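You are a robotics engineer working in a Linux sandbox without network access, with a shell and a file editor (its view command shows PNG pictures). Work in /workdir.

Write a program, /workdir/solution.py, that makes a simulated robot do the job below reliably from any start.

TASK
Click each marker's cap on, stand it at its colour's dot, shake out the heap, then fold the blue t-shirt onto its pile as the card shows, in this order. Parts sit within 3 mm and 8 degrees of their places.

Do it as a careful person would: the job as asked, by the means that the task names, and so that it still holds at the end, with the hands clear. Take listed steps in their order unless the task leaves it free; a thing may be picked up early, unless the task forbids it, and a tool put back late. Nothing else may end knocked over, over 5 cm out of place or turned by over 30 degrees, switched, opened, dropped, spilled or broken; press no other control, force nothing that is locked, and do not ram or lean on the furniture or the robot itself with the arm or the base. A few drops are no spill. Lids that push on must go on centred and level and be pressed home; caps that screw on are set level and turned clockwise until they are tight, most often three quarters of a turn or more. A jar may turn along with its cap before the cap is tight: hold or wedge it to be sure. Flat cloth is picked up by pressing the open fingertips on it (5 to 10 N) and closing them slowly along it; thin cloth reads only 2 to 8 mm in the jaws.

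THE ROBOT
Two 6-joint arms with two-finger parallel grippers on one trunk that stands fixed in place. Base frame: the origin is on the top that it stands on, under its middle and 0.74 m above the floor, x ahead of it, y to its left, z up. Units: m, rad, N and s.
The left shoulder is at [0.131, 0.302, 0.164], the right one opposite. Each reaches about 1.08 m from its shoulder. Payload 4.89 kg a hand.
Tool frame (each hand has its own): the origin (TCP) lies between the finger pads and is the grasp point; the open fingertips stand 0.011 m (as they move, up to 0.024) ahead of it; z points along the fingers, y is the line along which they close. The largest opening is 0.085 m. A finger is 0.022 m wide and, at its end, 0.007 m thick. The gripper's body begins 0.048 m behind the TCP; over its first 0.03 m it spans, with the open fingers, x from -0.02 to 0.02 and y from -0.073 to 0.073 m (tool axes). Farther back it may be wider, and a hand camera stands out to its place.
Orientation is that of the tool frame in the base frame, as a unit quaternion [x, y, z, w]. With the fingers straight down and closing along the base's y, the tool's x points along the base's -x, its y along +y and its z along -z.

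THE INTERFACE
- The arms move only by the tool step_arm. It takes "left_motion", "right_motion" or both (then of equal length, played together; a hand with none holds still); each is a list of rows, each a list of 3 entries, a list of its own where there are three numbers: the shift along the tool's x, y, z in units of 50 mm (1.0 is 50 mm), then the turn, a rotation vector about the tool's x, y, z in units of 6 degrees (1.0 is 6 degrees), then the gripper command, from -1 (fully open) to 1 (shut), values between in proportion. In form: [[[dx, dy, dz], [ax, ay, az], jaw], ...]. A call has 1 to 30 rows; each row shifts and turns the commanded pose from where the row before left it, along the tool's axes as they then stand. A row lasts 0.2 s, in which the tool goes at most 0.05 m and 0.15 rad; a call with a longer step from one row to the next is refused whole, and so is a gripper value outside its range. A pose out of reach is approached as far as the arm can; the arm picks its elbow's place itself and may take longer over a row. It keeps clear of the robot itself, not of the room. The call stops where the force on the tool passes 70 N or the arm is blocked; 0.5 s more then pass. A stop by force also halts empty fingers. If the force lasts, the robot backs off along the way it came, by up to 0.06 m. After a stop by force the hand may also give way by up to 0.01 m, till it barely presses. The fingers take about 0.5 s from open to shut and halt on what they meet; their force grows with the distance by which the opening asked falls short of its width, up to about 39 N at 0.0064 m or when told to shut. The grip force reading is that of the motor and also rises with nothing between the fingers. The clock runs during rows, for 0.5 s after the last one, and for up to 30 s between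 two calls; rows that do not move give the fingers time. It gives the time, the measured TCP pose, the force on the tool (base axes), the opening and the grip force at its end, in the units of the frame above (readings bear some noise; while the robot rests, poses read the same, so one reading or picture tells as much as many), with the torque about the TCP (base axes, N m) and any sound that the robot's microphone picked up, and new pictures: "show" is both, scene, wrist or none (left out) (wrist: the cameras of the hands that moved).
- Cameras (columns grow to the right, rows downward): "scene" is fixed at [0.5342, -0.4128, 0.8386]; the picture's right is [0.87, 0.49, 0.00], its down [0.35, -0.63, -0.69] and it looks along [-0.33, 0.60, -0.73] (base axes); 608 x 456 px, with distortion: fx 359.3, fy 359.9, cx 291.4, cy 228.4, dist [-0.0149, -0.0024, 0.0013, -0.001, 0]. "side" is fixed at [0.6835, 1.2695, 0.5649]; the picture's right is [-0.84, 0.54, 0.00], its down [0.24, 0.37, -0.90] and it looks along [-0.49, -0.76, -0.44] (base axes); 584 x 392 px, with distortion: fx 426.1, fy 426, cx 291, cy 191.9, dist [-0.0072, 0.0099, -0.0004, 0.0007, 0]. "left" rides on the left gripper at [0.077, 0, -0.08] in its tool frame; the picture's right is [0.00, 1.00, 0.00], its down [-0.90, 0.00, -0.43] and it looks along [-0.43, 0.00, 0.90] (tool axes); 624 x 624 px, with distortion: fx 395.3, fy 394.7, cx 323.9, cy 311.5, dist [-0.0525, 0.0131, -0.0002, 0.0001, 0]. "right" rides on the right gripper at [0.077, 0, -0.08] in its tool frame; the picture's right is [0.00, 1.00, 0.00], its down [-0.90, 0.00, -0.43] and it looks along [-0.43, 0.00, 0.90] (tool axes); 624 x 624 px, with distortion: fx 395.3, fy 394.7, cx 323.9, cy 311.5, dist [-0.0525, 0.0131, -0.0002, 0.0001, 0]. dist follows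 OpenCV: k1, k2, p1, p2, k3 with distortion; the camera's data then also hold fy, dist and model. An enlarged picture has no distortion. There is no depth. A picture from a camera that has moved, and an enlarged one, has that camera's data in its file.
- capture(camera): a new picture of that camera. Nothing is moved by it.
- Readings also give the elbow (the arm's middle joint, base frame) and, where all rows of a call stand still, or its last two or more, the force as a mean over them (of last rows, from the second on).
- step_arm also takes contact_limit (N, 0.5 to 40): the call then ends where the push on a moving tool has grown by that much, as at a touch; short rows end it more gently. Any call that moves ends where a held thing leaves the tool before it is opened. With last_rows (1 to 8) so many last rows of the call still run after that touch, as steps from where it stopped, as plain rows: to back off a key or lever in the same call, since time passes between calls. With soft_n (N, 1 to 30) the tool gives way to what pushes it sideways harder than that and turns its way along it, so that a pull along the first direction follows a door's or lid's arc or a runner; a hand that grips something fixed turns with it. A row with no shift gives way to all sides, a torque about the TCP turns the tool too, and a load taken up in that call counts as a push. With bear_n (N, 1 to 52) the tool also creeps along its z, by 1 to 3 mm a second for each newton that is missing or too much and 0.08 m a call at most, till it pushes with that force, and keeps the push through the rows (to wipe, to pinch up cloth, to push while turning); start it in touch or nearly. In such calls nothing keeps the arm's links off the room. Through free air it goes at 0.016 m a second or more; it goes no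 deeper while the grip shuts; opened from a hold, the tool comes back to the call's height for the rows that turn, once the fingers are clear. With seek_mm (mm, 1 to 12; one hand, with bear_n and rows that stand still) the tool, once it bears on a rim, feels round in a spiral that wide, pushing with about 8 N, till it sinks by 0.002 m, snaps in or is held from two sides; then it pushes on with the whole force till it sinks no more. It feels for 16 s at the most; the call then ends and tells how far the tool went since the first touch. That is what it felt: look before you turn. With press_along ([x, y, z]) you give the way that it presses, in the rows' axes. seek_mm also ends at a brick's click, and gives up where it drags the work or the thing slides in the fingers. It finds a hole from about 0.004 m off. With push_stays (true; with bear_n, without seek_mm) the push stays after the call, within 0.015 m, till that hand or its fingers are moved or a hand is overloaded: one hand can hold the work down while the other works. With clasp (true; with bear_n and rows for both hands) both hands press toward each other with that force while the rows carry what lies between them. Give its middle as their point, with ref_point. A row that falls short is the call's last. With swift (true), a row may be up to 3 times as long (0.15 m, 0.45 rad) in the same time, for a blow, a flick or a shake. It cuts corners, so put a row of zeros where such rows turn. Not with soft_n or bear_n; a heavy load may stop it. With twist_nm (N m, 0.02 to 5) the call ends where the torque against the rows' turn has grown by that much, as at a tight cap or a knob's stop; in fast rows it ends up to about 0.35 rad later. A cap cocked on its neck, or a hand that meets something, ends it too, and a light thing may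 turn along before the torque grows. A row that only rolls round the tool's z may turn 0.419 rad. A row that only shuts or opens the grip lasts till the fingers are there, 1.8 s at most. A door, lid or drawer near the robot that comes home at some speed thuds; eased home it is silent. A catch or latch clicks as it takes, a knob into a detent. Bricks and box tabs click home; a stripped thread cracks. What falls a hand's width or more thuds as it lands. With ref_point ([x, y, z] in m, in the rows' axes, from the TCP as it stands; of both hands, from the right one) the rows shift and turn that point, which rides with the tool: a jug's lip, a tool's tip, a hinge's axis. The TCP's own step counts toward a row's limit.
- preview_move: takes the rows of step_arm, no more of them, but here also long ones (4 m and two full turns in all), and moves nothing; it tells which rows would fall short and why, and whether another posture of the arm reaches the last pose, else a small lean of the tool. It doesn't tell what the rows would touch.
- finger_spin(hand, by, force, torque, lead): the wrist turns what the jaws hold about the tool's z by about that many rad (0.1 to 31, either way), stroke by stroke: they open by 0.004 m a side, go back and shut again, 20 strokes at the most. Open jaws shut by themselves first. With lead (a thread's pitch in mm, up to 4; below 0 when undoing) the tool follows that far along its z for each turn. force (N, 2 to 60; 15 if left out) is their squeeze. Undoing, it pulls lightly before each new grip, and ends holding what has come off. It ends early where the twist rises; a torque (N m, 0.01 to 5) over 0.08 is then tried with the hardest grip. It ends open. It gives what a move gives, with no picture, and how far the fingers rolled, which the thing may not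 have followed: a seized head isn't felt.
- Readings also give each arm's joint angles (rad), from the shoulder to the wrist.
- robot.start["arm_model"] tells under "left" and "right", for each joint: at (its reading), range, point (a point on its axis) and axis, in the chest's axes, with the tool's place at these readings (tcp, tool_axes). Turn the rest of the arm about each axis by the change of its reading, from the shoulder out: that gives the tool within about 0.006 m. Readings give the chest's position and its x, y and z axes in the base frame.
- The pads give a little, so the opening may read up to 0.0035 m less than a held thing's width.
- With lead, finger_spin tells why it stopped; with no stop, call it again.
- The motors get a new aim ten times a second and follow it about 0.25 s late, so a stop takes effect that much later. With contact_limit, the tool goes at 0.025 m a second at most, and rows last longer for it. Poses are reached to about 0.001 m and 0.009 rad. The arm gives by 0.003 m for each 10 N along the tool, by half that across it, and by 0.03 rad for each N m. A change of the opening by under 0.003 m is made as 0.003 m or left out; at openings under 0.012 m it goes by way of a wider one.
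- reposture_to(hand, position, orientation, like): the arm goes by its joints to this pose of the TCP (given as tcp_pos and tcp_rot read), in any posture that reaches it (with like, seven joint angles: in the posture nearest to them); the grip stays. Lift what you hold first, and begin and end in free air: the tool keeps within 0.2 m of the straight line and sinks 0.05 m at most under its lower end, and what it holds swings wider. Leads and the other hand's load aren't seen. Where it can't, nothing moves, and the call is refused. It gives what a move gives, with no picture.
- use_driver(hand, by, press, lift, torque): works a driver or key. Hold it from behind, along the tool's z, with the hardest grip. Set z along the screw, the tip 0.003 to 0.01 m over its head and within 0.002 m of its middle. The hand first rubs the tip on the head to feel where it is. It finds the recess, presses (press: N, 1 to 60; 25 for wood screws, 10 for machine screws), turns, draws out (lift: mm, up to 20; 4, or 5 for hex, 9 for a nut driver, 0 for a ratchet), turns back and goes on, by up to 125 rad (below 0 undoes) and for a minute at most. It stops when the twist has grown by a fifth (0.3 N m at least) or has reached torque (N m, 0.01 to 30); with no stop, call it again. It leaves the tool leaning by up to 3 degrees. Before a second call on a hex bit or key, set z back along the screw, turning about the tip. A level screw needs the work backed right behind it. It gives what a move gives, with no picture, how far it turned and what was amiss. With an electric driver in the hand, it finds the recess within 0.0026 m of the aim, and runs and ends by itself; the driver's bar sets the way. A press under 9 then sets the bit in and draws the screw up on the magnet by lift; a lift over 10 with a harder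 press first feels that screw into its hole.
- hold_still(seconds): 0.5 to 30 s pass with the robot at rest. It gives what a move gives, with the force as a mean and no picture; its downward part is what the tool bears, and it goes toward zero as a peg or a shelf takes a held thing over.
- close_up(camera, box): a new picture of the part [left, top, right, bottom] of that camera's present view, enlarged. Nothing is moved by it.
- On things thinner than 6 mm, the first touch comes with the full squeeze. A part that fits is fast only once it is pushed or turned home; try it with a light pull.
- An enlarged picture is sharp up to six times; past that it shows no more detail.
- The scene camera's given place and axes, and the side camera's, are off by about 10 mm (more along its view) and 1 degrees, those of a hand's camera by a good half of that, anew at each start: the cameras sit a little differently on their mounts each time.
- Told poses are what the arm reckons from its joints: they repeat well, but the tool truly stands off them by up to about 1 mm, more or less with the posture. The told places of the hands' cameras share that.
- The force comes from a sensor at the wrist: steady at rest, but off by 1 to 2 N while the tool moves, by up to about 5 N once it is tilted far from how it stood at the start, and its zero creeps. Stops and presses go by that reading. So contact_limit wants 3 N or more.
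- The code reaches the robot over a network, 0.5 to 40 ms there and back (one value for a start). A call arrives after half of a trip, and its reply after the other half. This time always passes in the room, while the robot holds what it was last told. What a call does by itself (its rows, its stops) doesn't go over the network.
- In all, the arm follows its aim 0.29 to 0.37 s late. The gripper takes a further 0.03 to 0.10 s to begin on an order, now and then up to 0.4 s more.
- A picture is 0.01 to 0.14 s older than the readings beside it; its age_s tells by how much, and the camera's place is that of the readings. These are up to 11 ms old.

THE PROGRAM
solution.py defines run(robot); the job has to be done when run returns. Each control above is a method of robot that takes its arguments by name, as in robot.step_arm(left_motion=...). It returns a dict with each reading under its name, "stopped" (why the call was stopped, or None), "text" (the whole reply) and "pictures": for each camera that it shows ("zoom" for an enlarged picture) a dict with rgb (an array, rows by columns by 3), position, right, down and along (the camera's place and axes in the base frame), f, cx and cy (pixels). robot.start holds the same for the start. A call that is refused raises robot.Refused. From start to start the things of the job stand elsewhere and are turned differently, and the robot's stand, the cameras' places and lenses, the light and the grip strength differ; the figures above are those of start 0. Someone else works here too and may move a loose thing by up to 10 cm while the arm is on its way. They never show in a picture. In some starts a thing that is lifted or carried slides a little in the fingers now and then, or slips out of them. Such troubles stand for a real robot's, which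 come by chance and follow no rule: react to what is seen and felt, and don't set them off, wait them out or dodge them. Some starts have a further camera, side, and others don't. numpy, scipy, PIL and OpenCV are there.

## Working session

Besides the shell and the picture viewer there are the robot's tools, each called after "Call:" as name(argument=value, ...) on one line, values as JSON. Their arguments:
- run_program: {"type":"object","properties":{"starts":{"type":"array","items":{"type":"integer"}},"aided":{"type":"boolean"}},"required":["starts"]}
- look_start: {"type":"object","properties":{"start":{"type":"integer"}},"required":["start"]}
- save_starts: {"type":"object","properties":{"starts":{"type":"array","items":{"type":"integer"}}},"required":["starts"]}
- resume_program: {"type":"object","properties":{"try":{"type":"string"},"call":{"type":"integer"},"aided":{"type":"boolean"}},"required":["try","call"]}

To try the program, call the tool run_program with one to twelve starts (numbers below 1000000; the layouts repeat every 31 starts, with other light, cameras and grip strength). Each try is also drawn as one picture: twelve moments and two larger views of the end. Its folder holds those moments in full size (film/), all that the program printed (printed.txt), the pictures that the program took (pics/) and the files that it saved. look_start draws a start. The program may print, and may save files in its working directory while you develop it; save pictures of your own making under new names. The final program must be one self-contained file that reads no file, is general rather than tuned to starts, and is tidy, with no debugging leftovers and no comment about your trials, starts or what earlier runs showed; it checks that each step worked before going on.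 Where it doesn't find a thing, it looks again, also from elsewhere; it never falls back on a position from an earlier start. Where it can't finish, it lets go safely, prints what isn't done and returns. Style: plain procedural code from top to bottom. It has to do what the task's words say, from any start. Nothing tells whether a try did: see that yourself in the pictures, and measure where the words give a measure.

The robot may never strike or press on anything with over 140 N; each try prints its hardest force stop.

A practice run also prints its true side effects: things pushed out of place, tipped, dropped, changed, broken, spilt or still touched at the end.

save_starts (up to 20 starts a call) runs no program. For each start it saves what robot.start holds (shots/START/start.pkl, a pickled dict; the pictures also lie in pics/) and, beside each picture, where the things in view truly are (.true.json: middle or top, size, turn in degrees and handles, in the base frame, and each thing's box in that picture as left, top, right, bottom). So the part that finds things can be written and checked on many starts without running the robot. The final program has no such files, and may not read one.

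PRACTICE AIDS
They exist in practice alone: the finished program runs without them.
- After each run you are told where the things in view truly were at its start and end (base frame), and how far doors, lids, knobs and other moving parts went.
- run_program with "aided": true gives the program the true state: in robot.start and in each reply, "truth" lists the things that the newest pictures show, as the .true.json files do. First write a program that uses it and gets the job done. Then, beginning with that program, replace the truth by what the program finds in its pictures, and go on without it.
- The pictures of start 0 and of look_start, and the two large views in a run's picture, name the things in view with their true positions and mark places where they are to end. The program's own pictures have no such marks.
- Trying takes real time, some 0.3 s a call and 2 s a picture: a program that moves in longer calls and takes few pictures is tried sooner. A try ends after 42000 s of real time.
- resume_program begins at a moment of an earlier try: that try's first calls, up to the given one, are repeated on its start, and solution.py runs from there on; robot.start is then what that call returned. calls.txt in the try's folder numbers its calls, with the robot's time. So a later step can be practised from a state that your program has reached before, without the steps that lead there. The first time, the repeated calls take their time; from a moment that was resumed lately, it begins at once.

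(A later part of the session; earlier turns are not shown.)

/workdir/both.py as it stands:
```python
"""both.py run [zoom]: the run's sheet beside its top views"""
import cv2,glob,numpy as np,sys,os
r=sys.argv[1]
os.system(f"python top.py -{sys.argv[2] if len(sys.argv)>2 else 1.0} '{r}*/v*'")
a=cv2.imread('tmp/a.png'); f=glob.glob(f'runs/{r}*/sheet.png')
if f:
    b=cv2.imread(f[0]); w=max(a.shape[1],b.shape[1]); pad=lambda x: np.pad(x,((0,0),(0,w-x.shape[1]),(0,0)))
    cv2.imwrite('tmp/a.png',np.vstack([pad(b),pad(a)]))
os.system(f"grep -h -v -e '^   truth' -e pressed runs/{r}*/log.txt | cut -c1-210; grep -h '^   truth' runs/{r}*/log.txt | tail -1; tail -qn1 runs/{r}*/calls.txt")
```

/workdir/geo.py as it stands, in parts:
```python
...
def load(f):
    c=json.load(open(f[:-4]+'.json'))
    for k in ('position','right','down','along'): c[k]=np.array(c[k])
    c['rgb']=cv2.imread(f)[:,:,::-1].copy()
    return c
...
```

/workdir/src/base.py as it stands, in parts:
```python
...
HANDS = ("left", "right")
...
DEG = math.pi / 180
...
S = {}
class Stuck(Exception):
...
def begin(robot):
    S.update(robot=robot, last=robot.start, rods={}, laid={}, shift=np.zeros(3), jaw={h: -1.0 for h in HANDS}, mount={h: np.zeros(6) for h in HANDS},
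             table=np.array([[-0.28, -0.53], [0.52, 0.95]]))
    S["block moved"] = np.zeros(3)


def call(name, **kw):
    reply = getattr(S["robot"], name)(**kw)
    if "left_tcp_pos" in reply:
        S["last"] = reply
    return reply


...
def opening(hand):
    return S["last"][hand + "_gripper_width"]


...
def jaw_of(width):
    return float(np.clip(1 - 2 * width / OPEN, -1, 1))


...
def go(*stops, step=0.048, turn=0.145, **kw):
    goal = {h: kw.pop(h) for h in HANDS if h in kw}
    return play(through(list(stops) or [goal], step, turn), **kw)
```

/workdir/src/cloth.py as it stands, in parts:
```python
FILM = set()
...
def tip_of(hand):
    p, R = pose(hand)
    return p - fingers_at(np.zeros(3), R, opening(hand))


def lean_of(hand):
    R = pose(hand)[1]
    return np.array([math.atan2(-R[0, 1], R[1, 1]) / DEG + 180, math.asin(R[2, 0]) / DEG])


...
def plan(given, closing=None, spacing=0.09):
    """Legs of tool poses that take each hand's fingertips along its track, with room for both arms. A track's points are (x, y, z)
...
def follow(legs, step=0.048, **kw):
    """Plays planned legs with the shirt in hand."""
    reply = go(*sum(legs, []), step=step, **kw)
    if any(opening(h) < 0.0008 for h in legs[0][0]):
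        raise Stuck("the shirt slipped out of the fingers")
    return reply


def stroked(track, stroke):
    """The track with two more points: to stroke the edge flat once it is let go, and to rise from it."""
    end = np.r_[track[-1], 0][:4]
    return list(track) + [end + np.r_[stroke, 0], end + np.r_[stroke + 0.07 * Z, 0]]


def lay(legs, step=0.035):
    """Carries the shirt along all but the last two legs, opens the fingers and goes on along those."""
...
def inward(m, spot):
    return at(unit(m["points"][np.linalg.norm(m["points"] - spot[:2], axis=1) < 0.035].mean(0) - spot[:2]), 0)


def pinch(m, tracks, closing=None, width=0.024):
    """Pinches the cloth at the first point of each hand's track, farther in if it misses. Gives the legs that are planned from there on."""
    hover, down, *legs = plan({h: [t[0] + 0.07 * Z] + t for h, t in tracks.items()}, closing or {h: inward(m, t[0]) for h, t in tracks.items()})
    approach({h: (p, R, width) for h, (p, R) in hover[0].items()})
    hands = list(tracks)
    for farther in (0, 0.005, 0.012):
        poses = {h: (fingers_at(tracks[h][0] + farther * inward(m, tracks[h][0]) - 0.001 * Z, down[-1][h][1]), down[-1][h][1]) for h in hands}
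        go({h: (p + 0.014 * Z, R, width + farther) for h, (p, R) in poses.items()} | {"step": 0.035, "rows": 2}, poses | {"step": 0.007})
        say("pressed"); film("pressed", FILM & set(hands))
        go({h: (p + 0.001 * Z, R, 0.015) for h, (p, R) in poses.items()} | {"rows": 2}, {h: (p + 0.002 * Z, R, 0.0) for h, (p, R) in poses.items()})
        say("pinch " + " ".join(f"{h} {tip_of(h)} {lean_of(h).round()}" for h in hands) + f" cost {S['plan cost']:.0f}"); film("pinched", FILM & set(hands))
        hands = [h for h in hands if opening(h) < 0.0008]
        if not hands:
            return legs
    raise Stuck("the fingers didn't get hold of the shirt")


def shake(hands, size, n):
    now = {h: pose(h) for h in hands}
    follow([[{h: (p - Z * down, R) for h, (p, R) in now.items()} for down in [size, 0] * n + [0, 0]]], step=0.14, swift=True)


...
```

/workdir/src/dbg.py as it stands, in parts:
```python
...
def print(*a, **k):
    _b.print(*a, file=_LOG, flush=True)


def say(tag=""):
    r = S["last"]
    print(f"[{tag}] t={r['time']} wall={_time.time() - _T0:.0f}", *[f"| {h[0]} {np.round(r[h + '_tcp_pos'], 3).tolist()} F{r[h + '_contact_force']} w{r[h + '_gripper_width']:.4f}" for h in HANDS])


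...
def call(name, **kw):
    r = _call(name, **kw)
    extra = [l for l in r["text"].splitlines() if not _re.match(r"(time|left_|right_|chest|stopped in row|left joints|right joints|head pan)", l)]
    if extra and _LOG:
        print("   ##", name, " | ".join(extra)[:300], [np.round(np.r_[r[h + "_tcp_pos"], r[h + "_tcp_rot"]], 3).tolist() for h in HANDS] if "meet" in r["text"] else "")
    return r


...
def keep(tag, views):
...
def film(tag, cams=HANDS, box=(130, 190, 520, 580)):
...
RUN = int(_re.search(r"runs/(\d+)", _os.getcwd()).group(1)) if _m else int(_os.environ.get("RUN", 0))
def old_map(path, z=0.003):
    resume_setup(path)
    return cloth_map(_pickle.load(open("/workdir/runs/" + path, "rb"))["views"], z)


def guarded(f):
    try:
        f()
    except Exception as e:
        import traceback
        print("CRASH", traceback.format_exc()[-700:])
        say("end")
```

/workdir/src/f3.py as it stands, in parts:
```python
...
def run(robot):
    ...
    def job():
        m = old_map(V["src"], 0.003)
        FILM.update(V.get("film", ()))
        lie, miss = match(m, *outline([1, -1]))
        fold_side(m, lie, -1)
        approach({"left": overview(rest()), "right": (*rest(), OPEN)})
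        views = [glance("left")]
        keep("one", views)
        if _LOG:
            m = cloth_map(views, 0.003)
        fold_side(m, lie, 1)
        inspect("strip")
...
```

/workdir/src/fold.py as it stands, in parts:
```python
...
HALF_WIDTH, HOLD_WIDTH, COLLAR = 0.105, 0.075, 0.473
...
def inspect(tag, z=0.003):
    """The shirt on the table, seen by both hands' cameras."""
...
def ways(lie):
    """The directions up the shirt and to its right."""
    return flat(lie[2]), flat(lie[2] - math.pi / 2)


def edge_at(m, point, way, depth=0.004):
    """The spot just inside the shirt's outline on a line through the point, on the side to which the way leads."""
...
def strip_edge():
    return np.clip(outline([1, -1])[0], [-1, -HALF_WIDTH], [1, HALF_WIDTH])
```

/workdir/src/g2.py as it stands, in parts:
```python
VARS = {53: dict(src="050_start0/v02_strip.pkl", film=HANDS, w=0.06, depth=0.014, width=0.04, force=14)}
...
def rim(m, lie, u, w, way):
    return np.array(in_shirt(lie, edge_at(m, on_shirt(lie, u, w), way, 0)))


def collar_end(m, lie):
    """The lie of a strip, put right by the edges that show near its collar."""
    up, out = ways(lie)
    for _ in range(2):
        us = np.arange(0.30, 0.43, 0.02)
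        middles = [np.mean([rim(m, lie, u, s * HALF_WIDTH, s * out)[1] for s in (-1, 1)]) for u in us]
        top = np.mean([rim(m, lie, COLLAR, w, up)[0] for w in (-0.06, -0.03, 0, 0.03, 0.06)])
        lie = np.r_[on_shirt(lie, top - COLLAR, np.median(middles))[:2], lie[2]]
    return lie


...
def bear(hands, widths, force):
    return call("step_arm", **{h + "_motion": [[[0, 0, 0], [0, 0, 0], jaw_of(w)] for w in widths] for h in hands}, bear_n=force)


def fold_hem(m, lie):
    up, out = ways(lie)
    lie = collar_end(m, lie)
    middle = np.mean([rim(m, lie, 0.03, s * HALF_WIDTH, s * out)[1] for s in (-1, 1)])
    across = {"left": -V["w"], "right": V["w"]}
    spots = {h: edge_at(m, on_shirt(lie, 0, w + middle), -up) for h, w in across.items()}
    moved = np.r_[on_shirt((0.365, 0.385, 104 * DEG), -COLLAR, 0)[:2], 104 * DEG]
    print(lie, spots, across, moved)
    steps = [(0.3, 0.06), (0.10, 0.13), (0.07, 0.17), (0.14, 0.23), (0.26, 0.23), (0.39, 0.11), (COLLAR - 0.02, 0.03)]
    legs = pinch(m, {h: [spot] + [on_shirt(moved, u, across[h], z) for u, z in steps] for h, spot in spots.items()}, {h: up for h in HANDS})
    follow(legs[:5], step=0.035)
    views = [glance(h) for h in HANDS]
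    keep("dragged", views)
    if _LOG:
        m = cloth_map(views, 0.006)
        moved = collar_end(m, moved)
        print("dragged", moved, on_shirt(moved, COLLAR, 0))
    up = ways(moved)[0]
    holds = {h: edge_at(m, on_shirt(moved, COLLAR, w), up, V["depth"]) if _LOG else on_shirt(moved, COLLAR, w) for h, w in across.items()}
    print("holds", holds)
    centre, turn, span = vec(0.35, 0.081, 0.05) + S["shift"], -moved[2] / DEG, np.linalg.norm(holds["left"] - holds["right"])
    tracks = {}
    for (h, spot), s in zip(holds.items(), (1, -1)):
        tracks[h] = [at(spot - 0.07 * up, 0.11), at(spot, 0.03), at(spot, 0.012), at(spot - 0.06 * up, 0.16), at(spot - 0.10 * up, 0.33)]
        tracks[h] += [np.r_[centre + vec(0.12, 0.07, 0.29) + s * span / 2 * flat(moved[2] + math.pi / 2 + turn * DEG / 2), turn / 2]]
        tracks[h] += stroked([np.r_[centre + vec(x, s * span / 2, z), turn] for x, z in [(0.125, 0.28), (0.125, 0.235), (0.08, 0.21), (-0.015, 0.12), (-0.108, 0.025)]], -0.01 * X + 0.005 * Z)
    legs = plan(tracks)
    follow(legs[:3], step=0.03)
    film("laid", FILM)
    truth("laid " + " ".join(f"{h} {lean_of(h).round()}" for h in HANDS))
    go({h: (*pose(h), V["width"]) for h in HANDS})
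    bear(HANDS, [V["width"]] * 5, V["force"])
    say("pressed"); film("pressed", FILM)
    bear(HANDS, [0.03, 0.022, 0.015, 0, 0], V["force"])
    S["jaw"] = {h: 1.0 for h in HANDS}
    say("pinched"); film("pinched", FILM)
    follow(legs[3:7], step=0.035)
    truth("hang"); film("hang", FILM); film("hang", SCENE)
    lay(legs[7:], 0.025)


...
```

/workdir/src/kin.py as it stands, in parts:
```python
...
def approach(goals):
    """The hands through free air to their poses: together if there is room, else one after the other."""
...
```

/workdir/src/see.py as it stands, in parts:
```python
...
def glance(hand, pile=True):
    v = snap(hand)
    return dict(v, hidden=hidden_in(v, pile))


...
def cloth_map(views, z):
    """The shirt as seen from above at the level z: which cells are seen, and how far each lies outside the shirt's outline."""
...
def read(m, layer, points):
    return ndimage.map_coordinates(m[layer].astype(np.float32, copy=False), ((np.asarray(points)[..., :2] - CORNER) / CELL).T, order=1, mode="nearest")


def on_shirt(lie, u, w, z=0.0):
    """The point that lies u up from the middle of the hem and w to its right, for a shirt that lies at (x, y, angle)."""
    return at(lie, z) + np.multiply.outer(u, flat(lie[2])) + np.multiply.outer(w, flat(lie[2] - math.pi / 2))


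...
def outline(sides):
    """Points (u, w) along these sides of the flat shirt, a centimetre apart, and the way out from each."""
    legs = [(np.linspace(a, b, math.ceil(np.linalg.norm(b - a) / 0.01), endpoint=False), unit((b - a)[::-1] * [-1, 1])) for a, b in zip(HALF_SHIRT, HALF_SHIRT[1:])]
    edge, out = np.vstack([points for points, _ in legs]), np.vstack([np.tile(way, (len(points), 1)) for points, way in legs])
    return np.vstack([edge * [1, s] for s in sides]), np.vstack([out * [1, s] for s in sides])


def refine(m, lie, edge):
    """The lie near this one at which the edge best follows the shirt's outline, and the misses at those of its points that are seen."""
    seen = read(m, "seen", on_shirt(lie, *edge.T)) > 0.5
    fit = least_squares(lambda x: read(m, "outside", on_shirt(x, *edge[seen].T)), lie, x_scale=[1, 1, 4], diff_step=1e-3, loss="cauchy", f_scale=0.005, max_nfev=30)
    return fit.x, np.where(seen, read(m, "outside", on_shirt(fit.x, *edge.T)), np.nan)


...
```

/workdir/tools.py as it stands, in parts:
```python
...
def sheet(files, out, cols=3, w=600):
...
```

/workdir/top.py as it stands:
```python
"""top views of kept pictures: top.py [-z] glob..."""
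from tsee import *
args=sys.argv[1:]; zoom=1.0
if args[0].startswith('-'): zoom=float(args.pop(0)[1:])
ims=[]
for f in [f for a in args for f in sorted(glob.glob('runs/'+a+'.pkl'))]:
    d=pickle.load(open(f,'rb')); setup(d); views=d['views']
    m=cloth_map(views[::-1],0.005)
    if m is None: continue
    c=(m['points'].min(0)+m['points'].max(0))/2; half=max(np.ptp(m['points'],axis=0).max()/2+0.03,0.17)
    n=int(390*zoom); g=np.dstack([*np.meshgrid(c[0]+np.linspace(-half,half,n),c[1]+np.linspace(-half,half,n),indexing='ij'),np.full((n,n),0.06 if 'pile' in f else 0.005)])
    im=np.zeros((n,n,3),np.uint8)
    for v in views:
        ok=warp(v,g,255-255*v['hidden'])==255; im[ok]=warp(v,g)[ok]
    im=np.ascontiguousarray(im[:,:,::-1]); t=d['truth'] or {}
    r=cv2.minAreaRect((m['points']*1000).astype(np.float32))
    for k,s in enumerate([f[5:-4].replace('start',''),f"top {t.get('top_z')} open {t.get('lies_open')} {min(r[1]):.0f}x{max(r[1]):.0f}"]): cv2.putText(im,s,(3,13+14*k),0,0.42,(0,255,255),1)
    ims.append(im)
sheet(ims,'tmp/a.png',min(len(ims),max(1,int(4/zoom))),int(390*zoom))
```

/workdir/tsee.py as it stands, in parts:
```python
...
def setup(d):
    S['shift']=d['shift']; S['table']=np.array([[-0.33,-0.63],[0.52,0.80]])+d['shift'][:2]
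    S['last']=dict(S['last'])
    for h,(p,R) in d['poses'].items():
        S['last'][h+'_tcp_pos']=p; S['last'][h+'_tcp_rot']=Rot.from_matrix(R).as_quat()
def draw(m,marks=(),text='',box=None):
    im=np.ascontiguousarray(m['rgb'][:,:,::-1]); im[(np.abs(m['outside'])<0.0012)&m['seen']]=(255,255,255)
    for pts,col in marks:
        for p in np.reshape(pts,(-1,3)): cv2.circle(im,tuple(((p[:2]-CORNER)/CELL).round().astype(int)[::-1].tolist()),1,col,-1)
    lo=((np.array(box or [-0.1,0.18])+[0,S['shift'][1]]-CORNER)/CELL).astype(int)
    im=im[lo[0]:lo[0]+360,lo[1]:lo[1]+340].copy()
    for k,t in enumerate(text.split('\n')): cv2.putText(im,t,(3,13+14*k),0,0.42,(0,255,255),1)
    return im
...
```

```bash
cd /workdir && python both.py 053; grep -e truth -e pressed runs/053*/log.txt | cut -c1-300
```

```text
[0.338 0.297 1.721] {'left': array([0.285, 0.291, 0.   ]), 'right': array([0.403, 0.312, 0.   ])} {'left': -0.06, 'right': 0.06} [ 0.479 -0.074  1.815]
   ## step_arm stops so far: 1, the hardest at 100 N 
stopped: stopped in row 3 (left hand): the force on the tool passed its limit at 100 N (the readings are from after the stop); the commanded pose is now the measured one
[pinch left [0.287 0.291 0.005] [189.  -1.] right [0.404 0.314 0.004] [349. -15.] cost 6] t=191.3 wall=42 | l [0.288, 0.291, 0.028] F[-1.2, -1.3, 8.8] w0.0016 | r [0.4, 0.315, 0.03] F[0.4, -0.1, 4.0] w0.0023
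   ## step_arm stops so far: 1, the hardest at 100 N 
[dragged] t=197.5 wall=112 | l [0.361, 0.165, 0.254] F[0.6, -0.5, 0.4] w0.0016 | r [0.471, 0.194, 0.254] F[0.2, 0.6, -0.5] w0.0023
dragged [ 0.424 -0.057  1.815] [0.31  0.402 0.   ]
holds {'left': array([0.258, 0.36 , 0.   ]), 'right': array([0.372, 0.399, 0.   ])}
   ## step_arm stops so far: 1, the hardest at 100 N 
[laid left [148.  15.] right [329. -30.]] t=203.5 wall=197 | l [0.253, 0.362, 0.038] F[0.4, 0.7, -0.7] w0.0016 | r [0.375, 0.398, 0.039] F[0.2, 0.6, -0.1] w0.0023
   ## step_arm stops so far: 1, the hardest at 100 N 
   ## step_arm stops so far: 1, the hardest at 100 N 
   ## step_arm stops so far: 1, the hardest at 100 N 
[pinched] t=210.4 wall=294 | l [0.252, 0.364, 0.029] F[0.2, 0.2, 7.6] w0.0021 | r [0.366, 0.404, 0.028] F[-0.9, -2.7, 16.4] w0.0028
   ## step_arm stops so far: 1, the hardest at 100 N 
[hang] t=216.9 wall=378 | l [0.476, 0.143, 0.347] F[0.0, 0.7, -0.3] w0.0021 | r [0.47, 0.022, 0.347] F[0.4, 0.2, 0.0] w0.0028
   ## step_arm stops so far: 1, the hardest at 100 N 
   ## step_arm stops so far: 1, the hardest at 100 N 
   ## step_arm stops so far: 1, the hardest at 100 N 
   ## step_arm stops so far: 1, the hardest at 100 N 
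   ## step_arm stops so far: 1, the hardest at 100 N 
   ## step_arm stops so far: 1, the hardest at 100 N 
[pile] t=239.8 wall=486 | l [-0.102, 0.899, 0.3] F[0.2, 0.6, -0.4] w0.0851 | r [0.394, -0.171, 0.161] F[-0.1, 0.4, 1.5] w0.0851
   truth pile {'corners': [[0.454, 0.082, 0.085], [0.261, 0.184, 0.055], [0.204, 0.023, 0.07], [0.397, -0.056, 0.048]], 'top_z': 0.14, 'own_corners': [[0.24, 0.017, 0.086], [0.215, 0.108, 0.066], [0.367, 0.008, 0.072], [0.289, 0.05, 0.068]], 'lies_open': 0.27, 'neck': [0.245, 0.022, 0.08]}
126 239.8 s capture
[pressed] t=190.1 wall=22 | l [0.286, 0.292, 0.027] F[-4.5, 3.3, 23.1] w0.0253 | r [0.399, 0.314, 0.029] F[-1.7, -0.1, 7.8] w0.0244
   truth dragged {'corners': [[0.507, 0.177, 0.08], [0.452, 0.418, 0.006], [0.298, 0.415, 0.002], [0.335, 0.123, 0.077]], 'top_z': 0.247, 'own_corners': [[0.469, 0.194, 0.239], [0.391, 0.13, 0.197], [0.411, 0.266, 0.013], [0.366, 0.335, 0.036]], 'lies_open': 0.33, 'neck': [0.358, 0.413, 0.002]}
   truth laid left [148.  15.] right [329. -30.] [[0.37, 0.401, 0.025], [0.285, 0.353, 0.027], [0.407, 0.272, 0.011], [0.363, 0.345, 0.007]] [0.36, 0.417, 0.002] 0.07
[pressed] t=207.7 wall=249 | l [0.251, 0.364, 0.028] F[-1.8, -1.1, 13.9] w0.0384 | r [0.368, 0.403, 0.027] F[2.8, -1.6, 13.7] w0.0407
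   truth hang [[0.474, 0.025, 0.336], [0.455, 0.115, 0.331], [0.43, 0.015, 0.182], [0.456, 0.037, 0.254]] [0.475, 0.026, 0.324] 0.341
   truth pile {'corners': [[0.454, 0.082, 0.085], [0.261, 0.184, 0.055], [0.204, 0.023, 0.07], [0.397, -0.056, 0.048]], 'top_z': 0.14, 'own_corners': [[0.24, 0.017, 0.086], [0.215, 0.108, 0.066], [0.367, 0.008, 0.072], [0.289, 0.05, 0.068]], 'lies_open': 0.27, 'neck': [0.245, 0.022, 0.08]}
```

View /workdir/tmp/a.png

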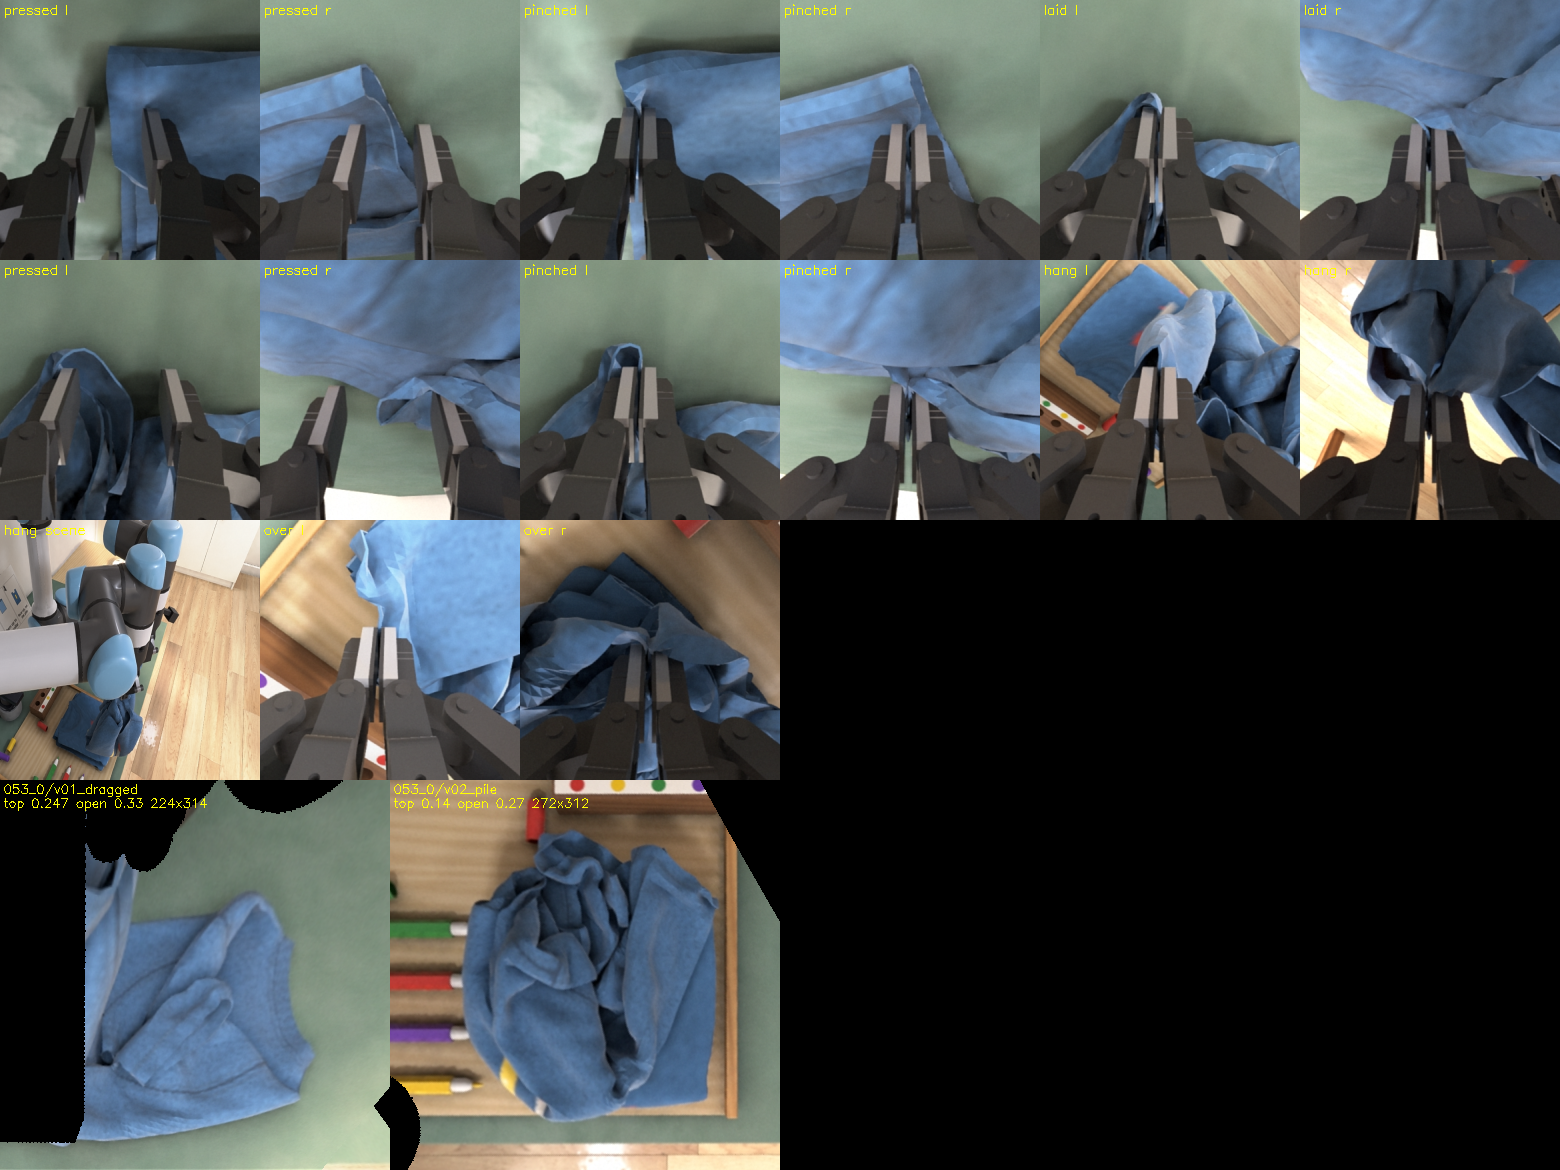

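```bash
cd /workdir && cat >> src/see.py <<'E'


def find_collar(m, lie):
    """The lie near this one at which the shirt's neck follows the outline, and how well it does."""
    edge, out = outline([1, -1])
    neck = np.abs(edge[:, 1]) < 0.085
    edge, neck = edge[neck & (edge[:, 0] > 0.4)], on_shirt(lie, 0.476, 0)
    best = (np.inf,)
    for angle in lie[2] + np.arange(-14, 15, 2) * DEG:
        origins = on_shirt((*neck[:2], angle), *np.meshgrid(np.arange(-0.06, 0.061, 0.003) - 0.476, np.arange(-0.04, 0.041, 0.003))).reshape(-1, 1, 3)
        misses = read(m, "outside", (origins + on_shirt((0, 0, angle), *edge.T)).reshape(-1, 3)).reshape(len(origins), -1)
        scores = np.minimum(np.abs(misses), 0.01).mean(1) + 0.002 * (angle - lie[2]) ** 2
        best = min(best, (scores.min(), np.r_[origins[scores.argmin(), 0, :2], angle]), key=lambda b: b[0])
    return best[1], best[0]
E
cat > tmp/q.py <<'E'
import sys; sys.path.insert(0,'/workdir')
from tsee import *
ims=[]
for f,g in [('052_start0/v01_dragged',(0.413,0.002,1.791)),('053_start0/v01_dragged',(0.479,-0.074,1.815)),('050_start0/v02_strip',(0.342,0.294,1.721)),('051_start0/v02_strip',(0.342,0.294,1.721)),('032_start2/v01_dragged',(0.457,0.0,1.659)),('031_start2/v01_after',(0.389,0.326,1.72))]:
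    d=pickle.load(open('runs/'+f+'.pkl','rb')); setup(d)
    m=cloth_map(d['views'],0.003); t=time.time()
    lie,sc=find_collar(m,np.array(g))
    print(f,on_shirt(lie,0.476,0),round(lie[2]/DEG),round(sc,4),d['truth']['neck'],round(time.time()-t,2))
    e=outline([1,-1])[0]
    ims.append(draw(m,[(on_shirt(lie,*e[np.abs(e[:,1])<0.1].T),(0,0,255))],f))
sheet(ims,'tmp/a.png',3,400)
E
python tmp/q.py
```

```text
052_start0/v01_dragged [0.304 0.471 0.   ] 103 0.0016 [0.307, 0.474, 0.002] 0.02
053_start0/v01_dragged [0.356 0.411 0.   ] 100 0.0017 [0.358, 0.413, 0.002] 0.02
050_start0/v02_strip [0.267 0.761 0.   ] 99 0.0012 [0.266, 0.765, 0.002] 0.02
051_start0/v02_strip [0.248 0.748 0.   ] 101 0.0013 [0.248, 0.752, 0.002] 0.02
032_start2/v01_dragged [0.376 0.492 0.   ] 95 0.003 [0.385, 0.495, 0.002] 0.02
031_start2/v01_after [0.302 0.794 0.   ] 111 0.003 [0.287, 0.792, 0.002] 0.02
```

View /workdir/tmp/a.png

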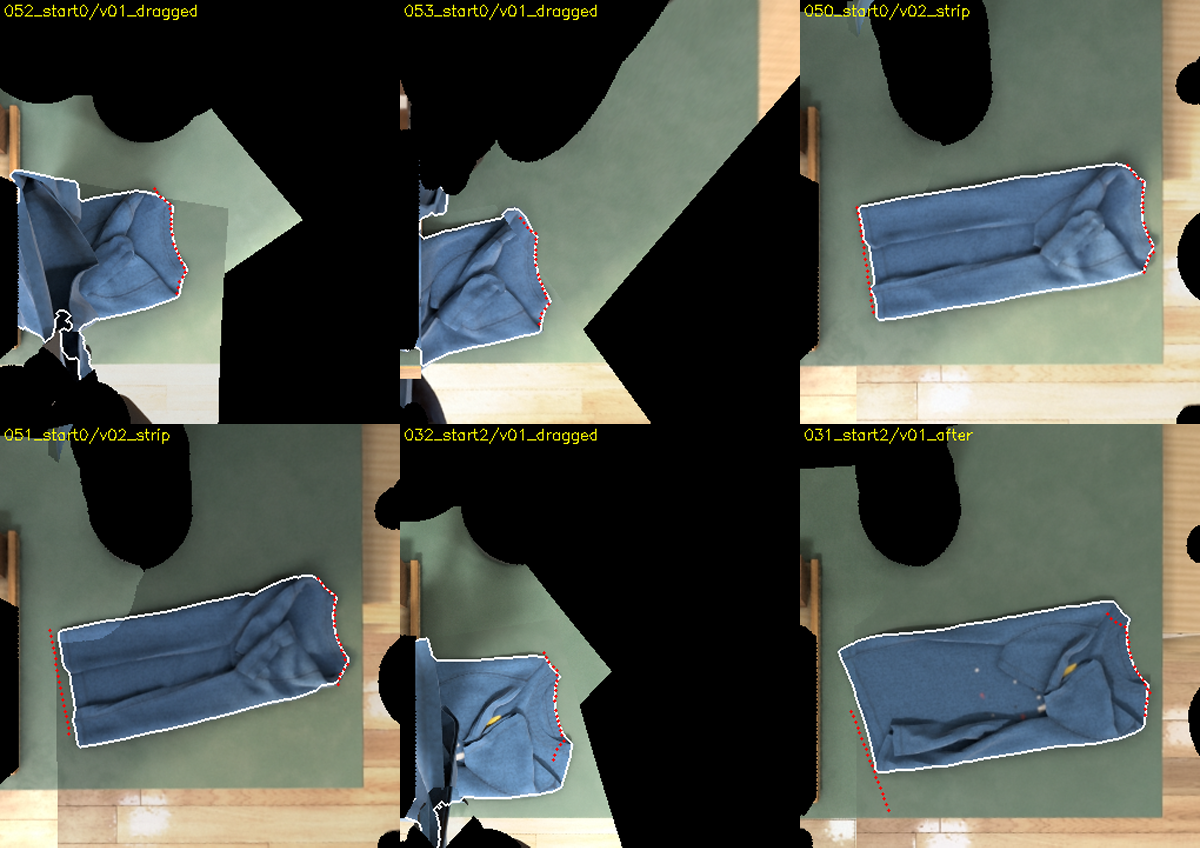

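```bash
cd /workdir && python - <<'E'
s=open('src/cloth.py').read()
a=s.index('def pinch('); b=s.index('def shake(')
s=s[:a]+'''def take(hands, width, press=10):
    """Presses the open fingertips on the cloth under them and closes them along it. Gives the hands that hold nothing."""
    for widths in ([width] * 3, [(width + 0.015) / 2, 0.015, 0, 0]):
        call("step_arm", **{h + "_motion": [[[0, 0, 0], [0, 0, 0], jaw_of(w)] for w in widths] for h in hands}, bear_n=press)
        say("took"); film("took", FILM & set(hands))
    S["jaw"] |= {h: 1.0 for h in hands}
    return [h for h in hands if opening(h) < 0.0008]


def pinch(m, tracks, closing=None, width=0.024):
    """Pinches the cloth at the first point of each hand's track, farther in if it misses. Gives the legs that are planned from there on."""
    hover, down, *legs = plan({h: [t[0] + 0.07 * Z] + t for h, t in tracks.items()}, closing or {h: inward(m, t[0]) for h, t in tracks.items()})
    approach({h: (p, R, width) for h, (p, R) in hover[0].items()})
    hands = list(tracks)
    for farther in (0, 0.005, 0.012):
        poses = {h: (down[-1][h][0] + farther * inward(m, tracks[h][0]), down[-1][h][1]) for h in hands}
        go(*({h: (p + above / R[2, 2] * R[:, 2], R, width + farther) for h, (p, R) in poses.items()} | {"step": step} for above, step in [(0.025, 0.035), (0.011, 0.008)]))
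        hands = take(hands, width + farther)
        print("pinch", *(f"{h} {tip_of(h)} {lean_of(h).round()}" for h in tracks), f"cost {S['plan cost']:.0f}")
        if not hands:
            return legs
    raise Stuck("the fingers didn't get hold of the shirt")


'''+s[b:]
open('src/cloth.py','w').write(s)
s=open('src/g2.py').read()
s=s.replace('{53:','{54:')
s=s.replace('    lie = collar_end(m, lie)\n    middle','    lie = find_collar(m, lie)[0]\n    middle')
s=s.replace('''        moved = collar_end(m, moved)
''','''        moved = find_collar(m, moved)[0]
''').replace("cloth_map(views, 0.006)","cloth_map(views, 0.003)")
s=s.replace('''holds = {h: edge_at(m, on_shirt(moved, COLLAR, w), up, V["depth"]) if _LOG else on_shirt(moved, COLLAR, w) for h, w in across.items()}''','''holds = {h: on_shirt(moved, 0.484 - V["depth"], w) for h, w in across.items()}''')
a=s.index('    bear(HANDS, [V'); b=s.index('    follow(legs[3:7]')
s=s[:a]+'    take(HANDS, V["width"], V["force"])\n'+s[b:]
open('src/g2.py','w').write(s)
s=open('src/dbg.py').read()
s=s.replace('|head pan)','|head pan|stops so far)')
open('src/dbg.py','w').write(s)
E
./mk.sh base.py kin.py cam.py dbg.py rods.py markers.py cloth.py see.py fold.py g2.py; python dry3.py 050_start0/v02_strip.pkl 54 | cut -c1-150
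```

```text
!! [0.336 0.287 1.721] {'left': array([0.285, 0.292, 0.   ]), 'right': array([0.404, 0.312, 0.   ])} {'left': -0.06, 'right': 0.06} [ 0.479 -0.074  1.
!! pinch left [0.285 0.292 0.011] [189.  -0.] right [0.407 0.311 0.011] [349. -15.] cost 6
!! holds {'left': array([0.308, 0.368, 0.   ]), 'right': array([0.424, 0.397, 0.   ])}
!!    truth laid left [189.   0.] right [329. -15.] [[0.031, 0.87, -0.038], [0.028, 0.948, -0.039], [0.151, 0.946, -0.039], [-0.032, 0.903, -0.037]] [
!!    truth hang [[0.031, 0.87, -0.038], [0.028, 0.948, -0.039], [0.151, 0.946, -0.039], [-0.032, 0.903, -0.037]] [0.12, 1.029, -0.038] 0.088
!! time 55.6
```

Call:
resume_program(try="050_start0", call=88, aided=true)

```text
start 0: the program ran to its end; ended at 239 s after 39 calls; force stops 0; side effects: none; picture: runs/054_start0/film.png
truly, at the start (base frame, m): red marker middle [0.34, -0.121, 0.017], turned 105.0 degrees; yellow marker middle [0.45, -0.121, 0.017], turned 105.0 degrees; green marker middle [0.285, -0.121, 0.017], turned 105.0 degrees; purple marker middle [0.395, -0.121, 0.017], turned 105.0 degrees; red marker cap middle [0.172, -0.002, 0.019], turned 171.0 degrees; yellow marker cap middle [0.1, -0.115, 0.019], turned -92.0 degrees; green marker cap middle [0.25, -0.17, 0.019], turned -82.0 degrees; purple marker cap middle [0.097, -0.161, 0.019], turned 22.0 degrees; blue t-shirt middle [0.051, 0.949, -0.005], its own corners (two of the hem, then the upper outer ends) [[0.031, 0.87, -0.038], [0.028, 0.948, -0.039], [0.151, 0.946, -0.039], [-0.032, 0.903, -0.037]], the middle of its top edge [0.12, 1.029, -0.038], 17% lying open; folded blue t-shirt middle [0.35, 0.081, 0.04], turned 91.0 degrees; folded blue t-shirt middle [0.342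, 0.076, 0.019], turned 89.0 degrees; class board middle [0.285, -0.002, 0.011], turned 90.0 degrees
truly, at the end (base frame, m): red marker middle [0.34, -0.121, 0.017], turned 104.0 degrees; yellow marker middle [0.45, -0.121, 0.017], turned 104.0 degrees; green marker middle [0.285, -0.121, 0.017], turned 104.0 degrees; purple marker middle [0.395, -0.121, 0.017], turned 104.0 degrees; red marker cap middle [0.172, 0.0, 0.019], turned 88.0 degrees; yellow marker cap middle [0.098, -0.115, 0.019], turned -175.0 degrees; green marker cap middle [0.248, -0.171, 0.019], turned -167.0 degrees; purple marker cap middle [0.097, -0.158, 0.018], turned 102.0 degrees; blue t-shirt middle [0.356, 0.081, 0.07], its own corners (two of the hem, then the upper outer ends) [[0.218, 0.035, 0.046], [0.264, 0.112, 0.062], [0.398, 0.064, 0.074], [0.316, 0.043, 0.059]], the middle of its top edge [0.282, 0.113, 0.086], 25% lying open; class board middle [0.285, -0.002, 0.011], turned 90.0 degrees; folded blue t-shirt middle [0.35, 0.081, 0.04], turned 91.0 degrees; folded blue t-shirt middle [0.342, 0.076, 0.019], turned 89.0 degrees; marker block middle [0.127, 0.108, 0.029], turned 90.0 degrees
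```

```bash
cd /workdir && python both.py 054; grep -e truth runs/054*/log.txt | cut -c1-200
```

```text
[0.336 0.287 1.721] {'left': array([0.285, 0.292, 0.   ]), 'right': array([0.404, 0.312, 0.   ])} {'left': -0.06, 'right': 0.06} [ 0.479 -0.074  1.815]
[took] t=191.5 wall=38 | l [0.286, 0.292, 0.028] F[-2.7, 0.1, 10.9] w0.0244 | r [0.4, 0.313, 0.028] F[0.7, -0.7, 6.6] w0.0244
[took] t=194.2 wall=73 | l [0.286, 0.293, 0.028] F[-1.4, 2.1, 14.1] w0.0016 | r [0.399, 0.314, 0.028] F[1.4, 0.2, 10.0] w0.0021
pinch left [0.286 0.293 0.004] [188.  -0.] right [0.404 0.313 0.003] [349. -15.] cost 6
[dragged] t=199.5 wall=192 | l [0.362, 0.166, 0.253] F[-0.2, -0.6, -0.1] w0.0016 | r [0.471, 0.194, 0.25] F[-0.8, 0.3, -0.4] w0.0021
dragged [ 0.46  -0.054  1.78 ] [0.362 0.409 0.   ]
holds {'left': array([0.304, 0.393, 0.   ]), 'right': array([0.421, 0.418, 0.   ])}
[laid left [189.  15.] right [328. -30.]] t=205.2 wall=327 | l [0.299, 0.392, 0.038] F[0.5, 0.7, -0.2] w0.0016 | r [0.424, 0.418, 0.039] F[-0.5, 0.5, -0.6] w0.0021
[took] t=207.7 wall=363 | l [0.296, 0.392, 0.027] F[0.5, 0.8, 6.8] w0.0407 | r [0.417, 0.421, 0.029] F[1.7, -1.3, 9.0] w0.0405
[took] t=210.6 wall=418 | l [0.297, 0.392, 0.028] F[2.8, 0.5, 18.1] w0.0023 | r [0.415, 0.423, 0.03] F[-2.5, -3.7, 16.0] w0.0023
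[hang] t=217.1 wall=507 | l [0.477, 0.135, 0.349] F[-0.7, 1.1, -0.7] w0.0021 | r [0.472, 0.023, 0.346] F[0.2, 0.7, -0.1] w0.0021
[pile] t=239.1 wall=619 | l [-0.098, 0.899, 0.301] F[-0.1, 0.7, -0.2] w0.0851 | r [0.394, -0.17, 0.161] F[-0.3, 1.0, 1.5] w0.0849
   truth pile {'corners': [[0.462, -0.001, 0.077], [0.435, 0.185, 0.056], [0.222, 0.162, 0.063], [0.217, -0.002, 0.035]], 'top_z': 0.127, 'own_corners': [[0.218, 0.035, 0.046], [0.264, 0.112, 0.062], [0.398, 0.064, 0.074], [0.316, 0.043, 0.059]], 'lies_open': 0.25, 'neck': [0.282, 0.113, 0.086]}
127 239.1 s capture
   truth dragged {'corners': [[0.508, 0.176, 0.06], [0.457, 0.419, 0.006], [0.303, 0.415, 0.002], [0.345, 0.119, 0.086]], 'top_z': 0.244, 'own_corners': [[0.464, 0.195, 0.236], [0.398, 0.153, 0.202], 
   truth laid left [189.  15.] right [328. -30.] [[0.415, 0.424, 0.027], [0.327, 0.371, 0.007], [0.416, 0.272, 0.012], [0.373, 0.35, 0.016]] [0.364, 0.414, 0.002] 0.067
   truth hang [[0.477, 0.025, 0.342], [0.45, 0.104, 0.29], [0.471, 0.066, 0.158], [0.446, 0.054, 0.236]] [0.492, 0.119, 0.287] 0.344
   truth pile {'corners': [[0.462, -0.001, 0.077], [0.435, 0.185, 0.056], [0.222, 0.162, 0.063], [0.217, -0.002, 0.035]], 'top_z': 0.127, 'own_corners': [[0.218, 0.035, 0.046], [0.264, 0.112, 0.062], 
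```

View /workdir/tmp/a.png

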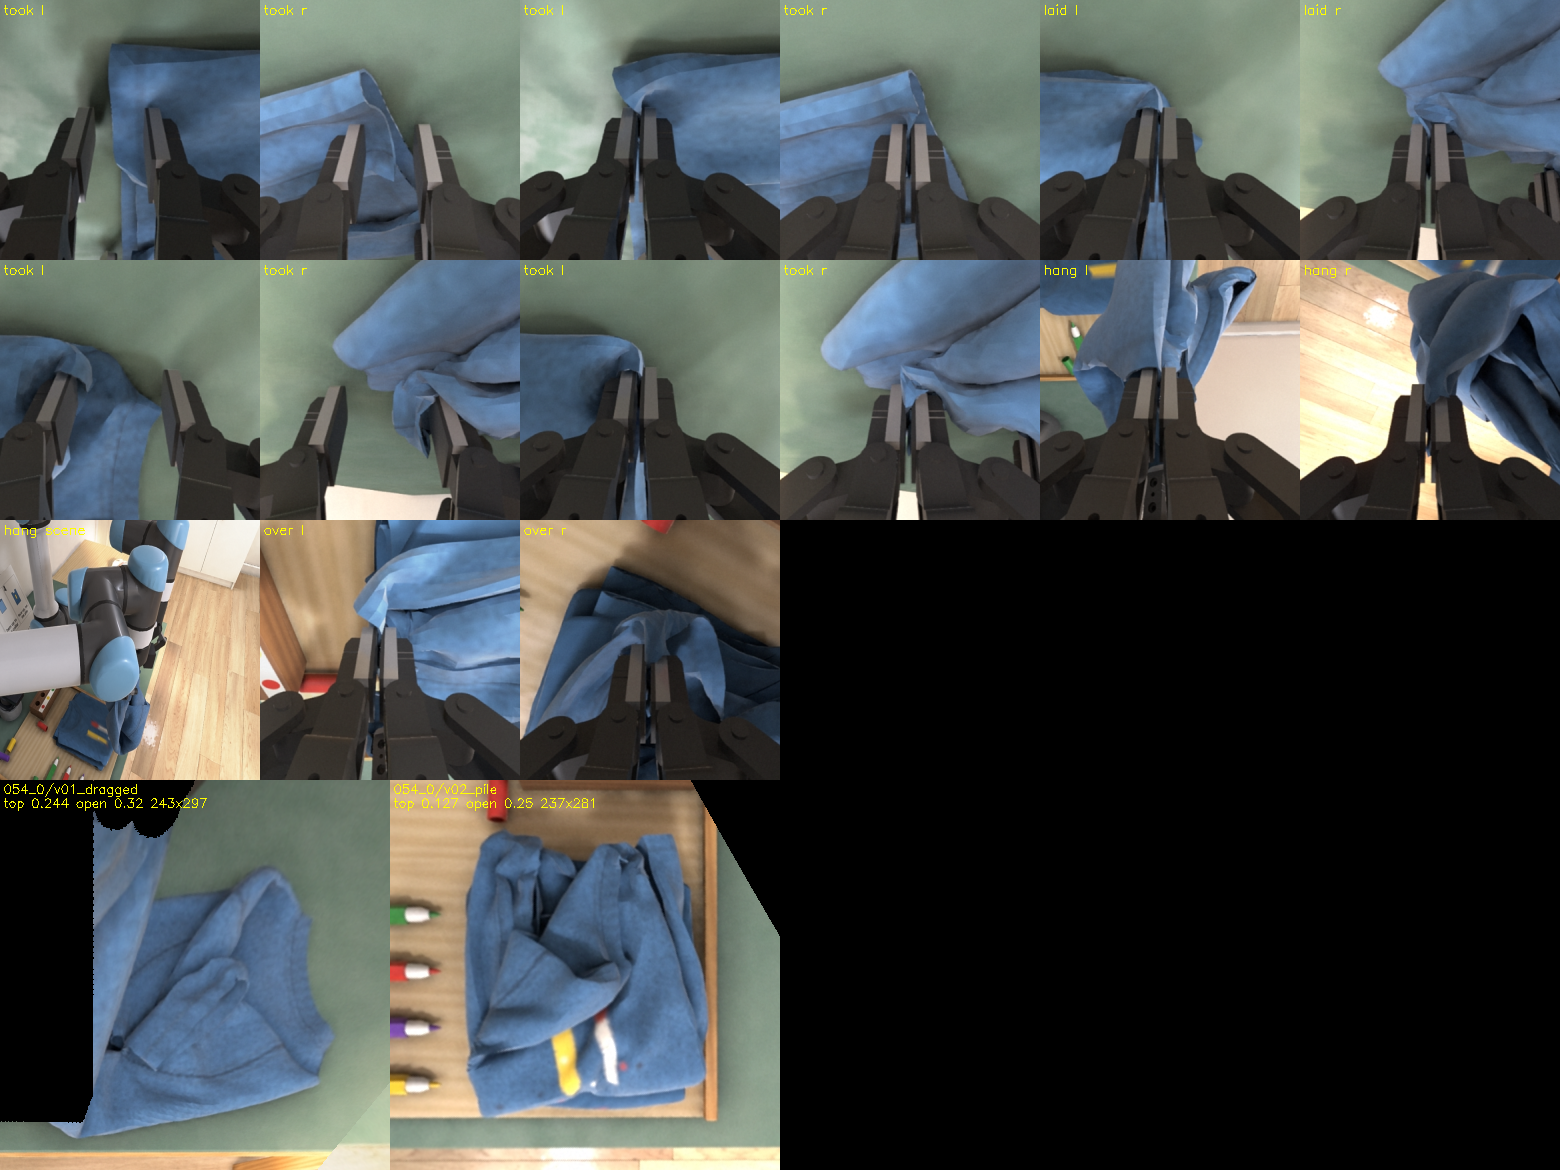

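```bash
cd /workdir && python - <<'E'
s=open('src/g2.py').read()
head=s[:s.index('def collar_end')].replace(s[s.index('VARS'):s.index('SCENE =')],'''VARS = {55: dict(src="050_start0/v02_strip.pkl", film=HANDS, hem=0.462, y=0.475, x=0.35, angle=108)}
''')
open('src/g3.py','w').write(head+'''def fold_hem(m, lie):
    up, out = ways(lie)
    lie = find_collar(m, lie)[0]
    sides = [rim(m, lie, 0.03, s * HALF_WIDTH, s * out)[1] for s in (-1, 1)]
    across = {"left": sides[0] + 0.02, "right": sides[1] - 0.02}
    spots = {h: edge_at(m, on_shirt(lie, 0, w), -up) for h, w in across.items()}
    across = {h: w - np.mean(sides) for h, w in across.items()}
    moved = np.r_[on_shirt((V["x"], V["y"] - 0.02, V["angle"] * DEG), -COLLAR, 0)[:2], V["angle"] * DEG]
    print(lie, spots, across, moved)
    steps = [(0.22, 0.06), (0.06, 0.13), (0.14, 0.21), (0.26, 0.21), (0.39, 0.10), (COLLAR - 0.02, 0.03)]
    legs = pinch(m, {h: [spot] + [on_shirt(moved, u, across[h], z) for u, z in steps] for h, spot in spots.items()}, {h: up for h in HANDS})
    follow(legs[:4], step=0.035)
    views = [glance(h) for h in HANDS]
    keep("dragged", views)
    if _LOG:
        moved = find_collar(cloth_map(views, 0.003), moved)[0]
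        print("dragged", moved, on_shirt(moved, COLLAR, 0))
    lay(plan({h: stroked([on_shirt(moved, u, w, z) for u, z in [(0.39, 0.10), (V["hem"], 0.025)]], 0.012 * ways(moved)[0] + 0.008 * Z) for h, w in across.items()}), step=0.03)
    return moved


def run(robot):
    global V
    begin(robot)
    V = VARS[RUN]
    def job():
        m = old_map(V["src"], 0.005)
        FILM.update(V.get("film", ()))
        lie, miss = refine(m, np.array([0.345, 0.3, 99 * DEG]), strip_edge())
        fold_hem(m, lie)
        if _LOG:
            inspect("half", 0.01)
    guarded(job)
''')
E
./mk.sh base.py kin.py cam.py dbg.py rods.py markers.py cloth.py see.py fold.py g3.py; python dry3.py 050_start0/v02_strip.pkl 55 | cut -c1-150
```

```text
!! [0.336 0.287 1.721] {'left': array([0.268, 0.287, 0.   ]), 'right': array([0.422, 0.313, 0.   ])} {'left': np.float64(-0.07800000000000004), 'right
!! pinch left [0.27  0.289 0.011] [209.  15.] right [0.425 0.313 0.011] [349. -15.] cost 11
!! time 26.1
```

Call:
resume_program(try="050_start0", call=88, aided=true)

```text
start 0: the program ran to its end; ended at 216 s after 22 calls; force stops 0; side effects: none; picture: runs/055_start0/film.png
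truly, at the start (base frame, m): red marker middle [0.34, -0.121, 0.017], turned 105.0 degrees; yellow marker middle [0.45, -0.121, 0.017], turned 105.0 degrees; green marker middle [0.285, -0.121, 0.017], turned 105.0 degrees; purple marker middle [0.395, -0.121, 0.017], turned 105.0 degrees; red marker cap middle [0.172, -0.002, 0.019], turned 171.0 degrees; yellow marker cap middle [0.1, -0.115, 0.019], turned -92.0 degrees; green marker cap middle [0.25, -0.17, 0.019], turned -82.0 degrees; purple marker cap middle [0.097, -0.161, 0.019], turned 22.0 degrees; blue t-shirt middle [0.051, 0.949, -0.005], its own corners (two of the hem, then the upper outer ends) [[0.031, 0.87, -0.038], [0.028, 0.948, -0.039], [0.151, 0.946, -0.039], [-0.032, 0.903, -0.037]], the middle of its top edge [0.12, 1.029, -0.038], 17% lying open; folded blue t-shirt middle [0.35, 0.081, 0.04], turned 91.0 degrees; folded blue t-shirt middle [0.342, 0.076, 0.019], turned 89.0 degrees; class board middle [0.285, -0.002, 0.011], turned 90.0 degrees
truly, at the end (base frame, m): red marker middle [0.34, -0.121, 0.017], turned 105.0 degrees; yellow marker middle [0.45, -0.121, 0.017], turned 105.0 degrees; green marker middle [0.285, -0.121, 0.017], turned 105.0 degrees; purple marker middle [0.395, -0.121, 0.017], turned 105.0 degrees; red marker cap middle [0.172, 0.0, 0.019], turned 88.0 degrees; yellow marker cap middle [0.098, -0.115, 0.019], turned -175.0 degrees; green marker cap middle [0.248, -0.171, 0.019], turned -167.0 degrees; purple marker cap middle [0.097, -0.158, 0.018], turned 102.0 degrees; blue t-shirt middle [0.384, 0.374, 0.014], its own corners (two of the hem, then the upper outer ends) [[0.384, 0.535, 0.002], [0.328, 0.449, 0.008], [0.413, 0.355, 0.011], [0.361,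 0.425, 0.014]], the middle of its top edge [0.348, 0.492, 0.002], 27% lying open; folded blue t-shirt middle [0.35, 0.081, 0.04], turned 91.0 degrees
```

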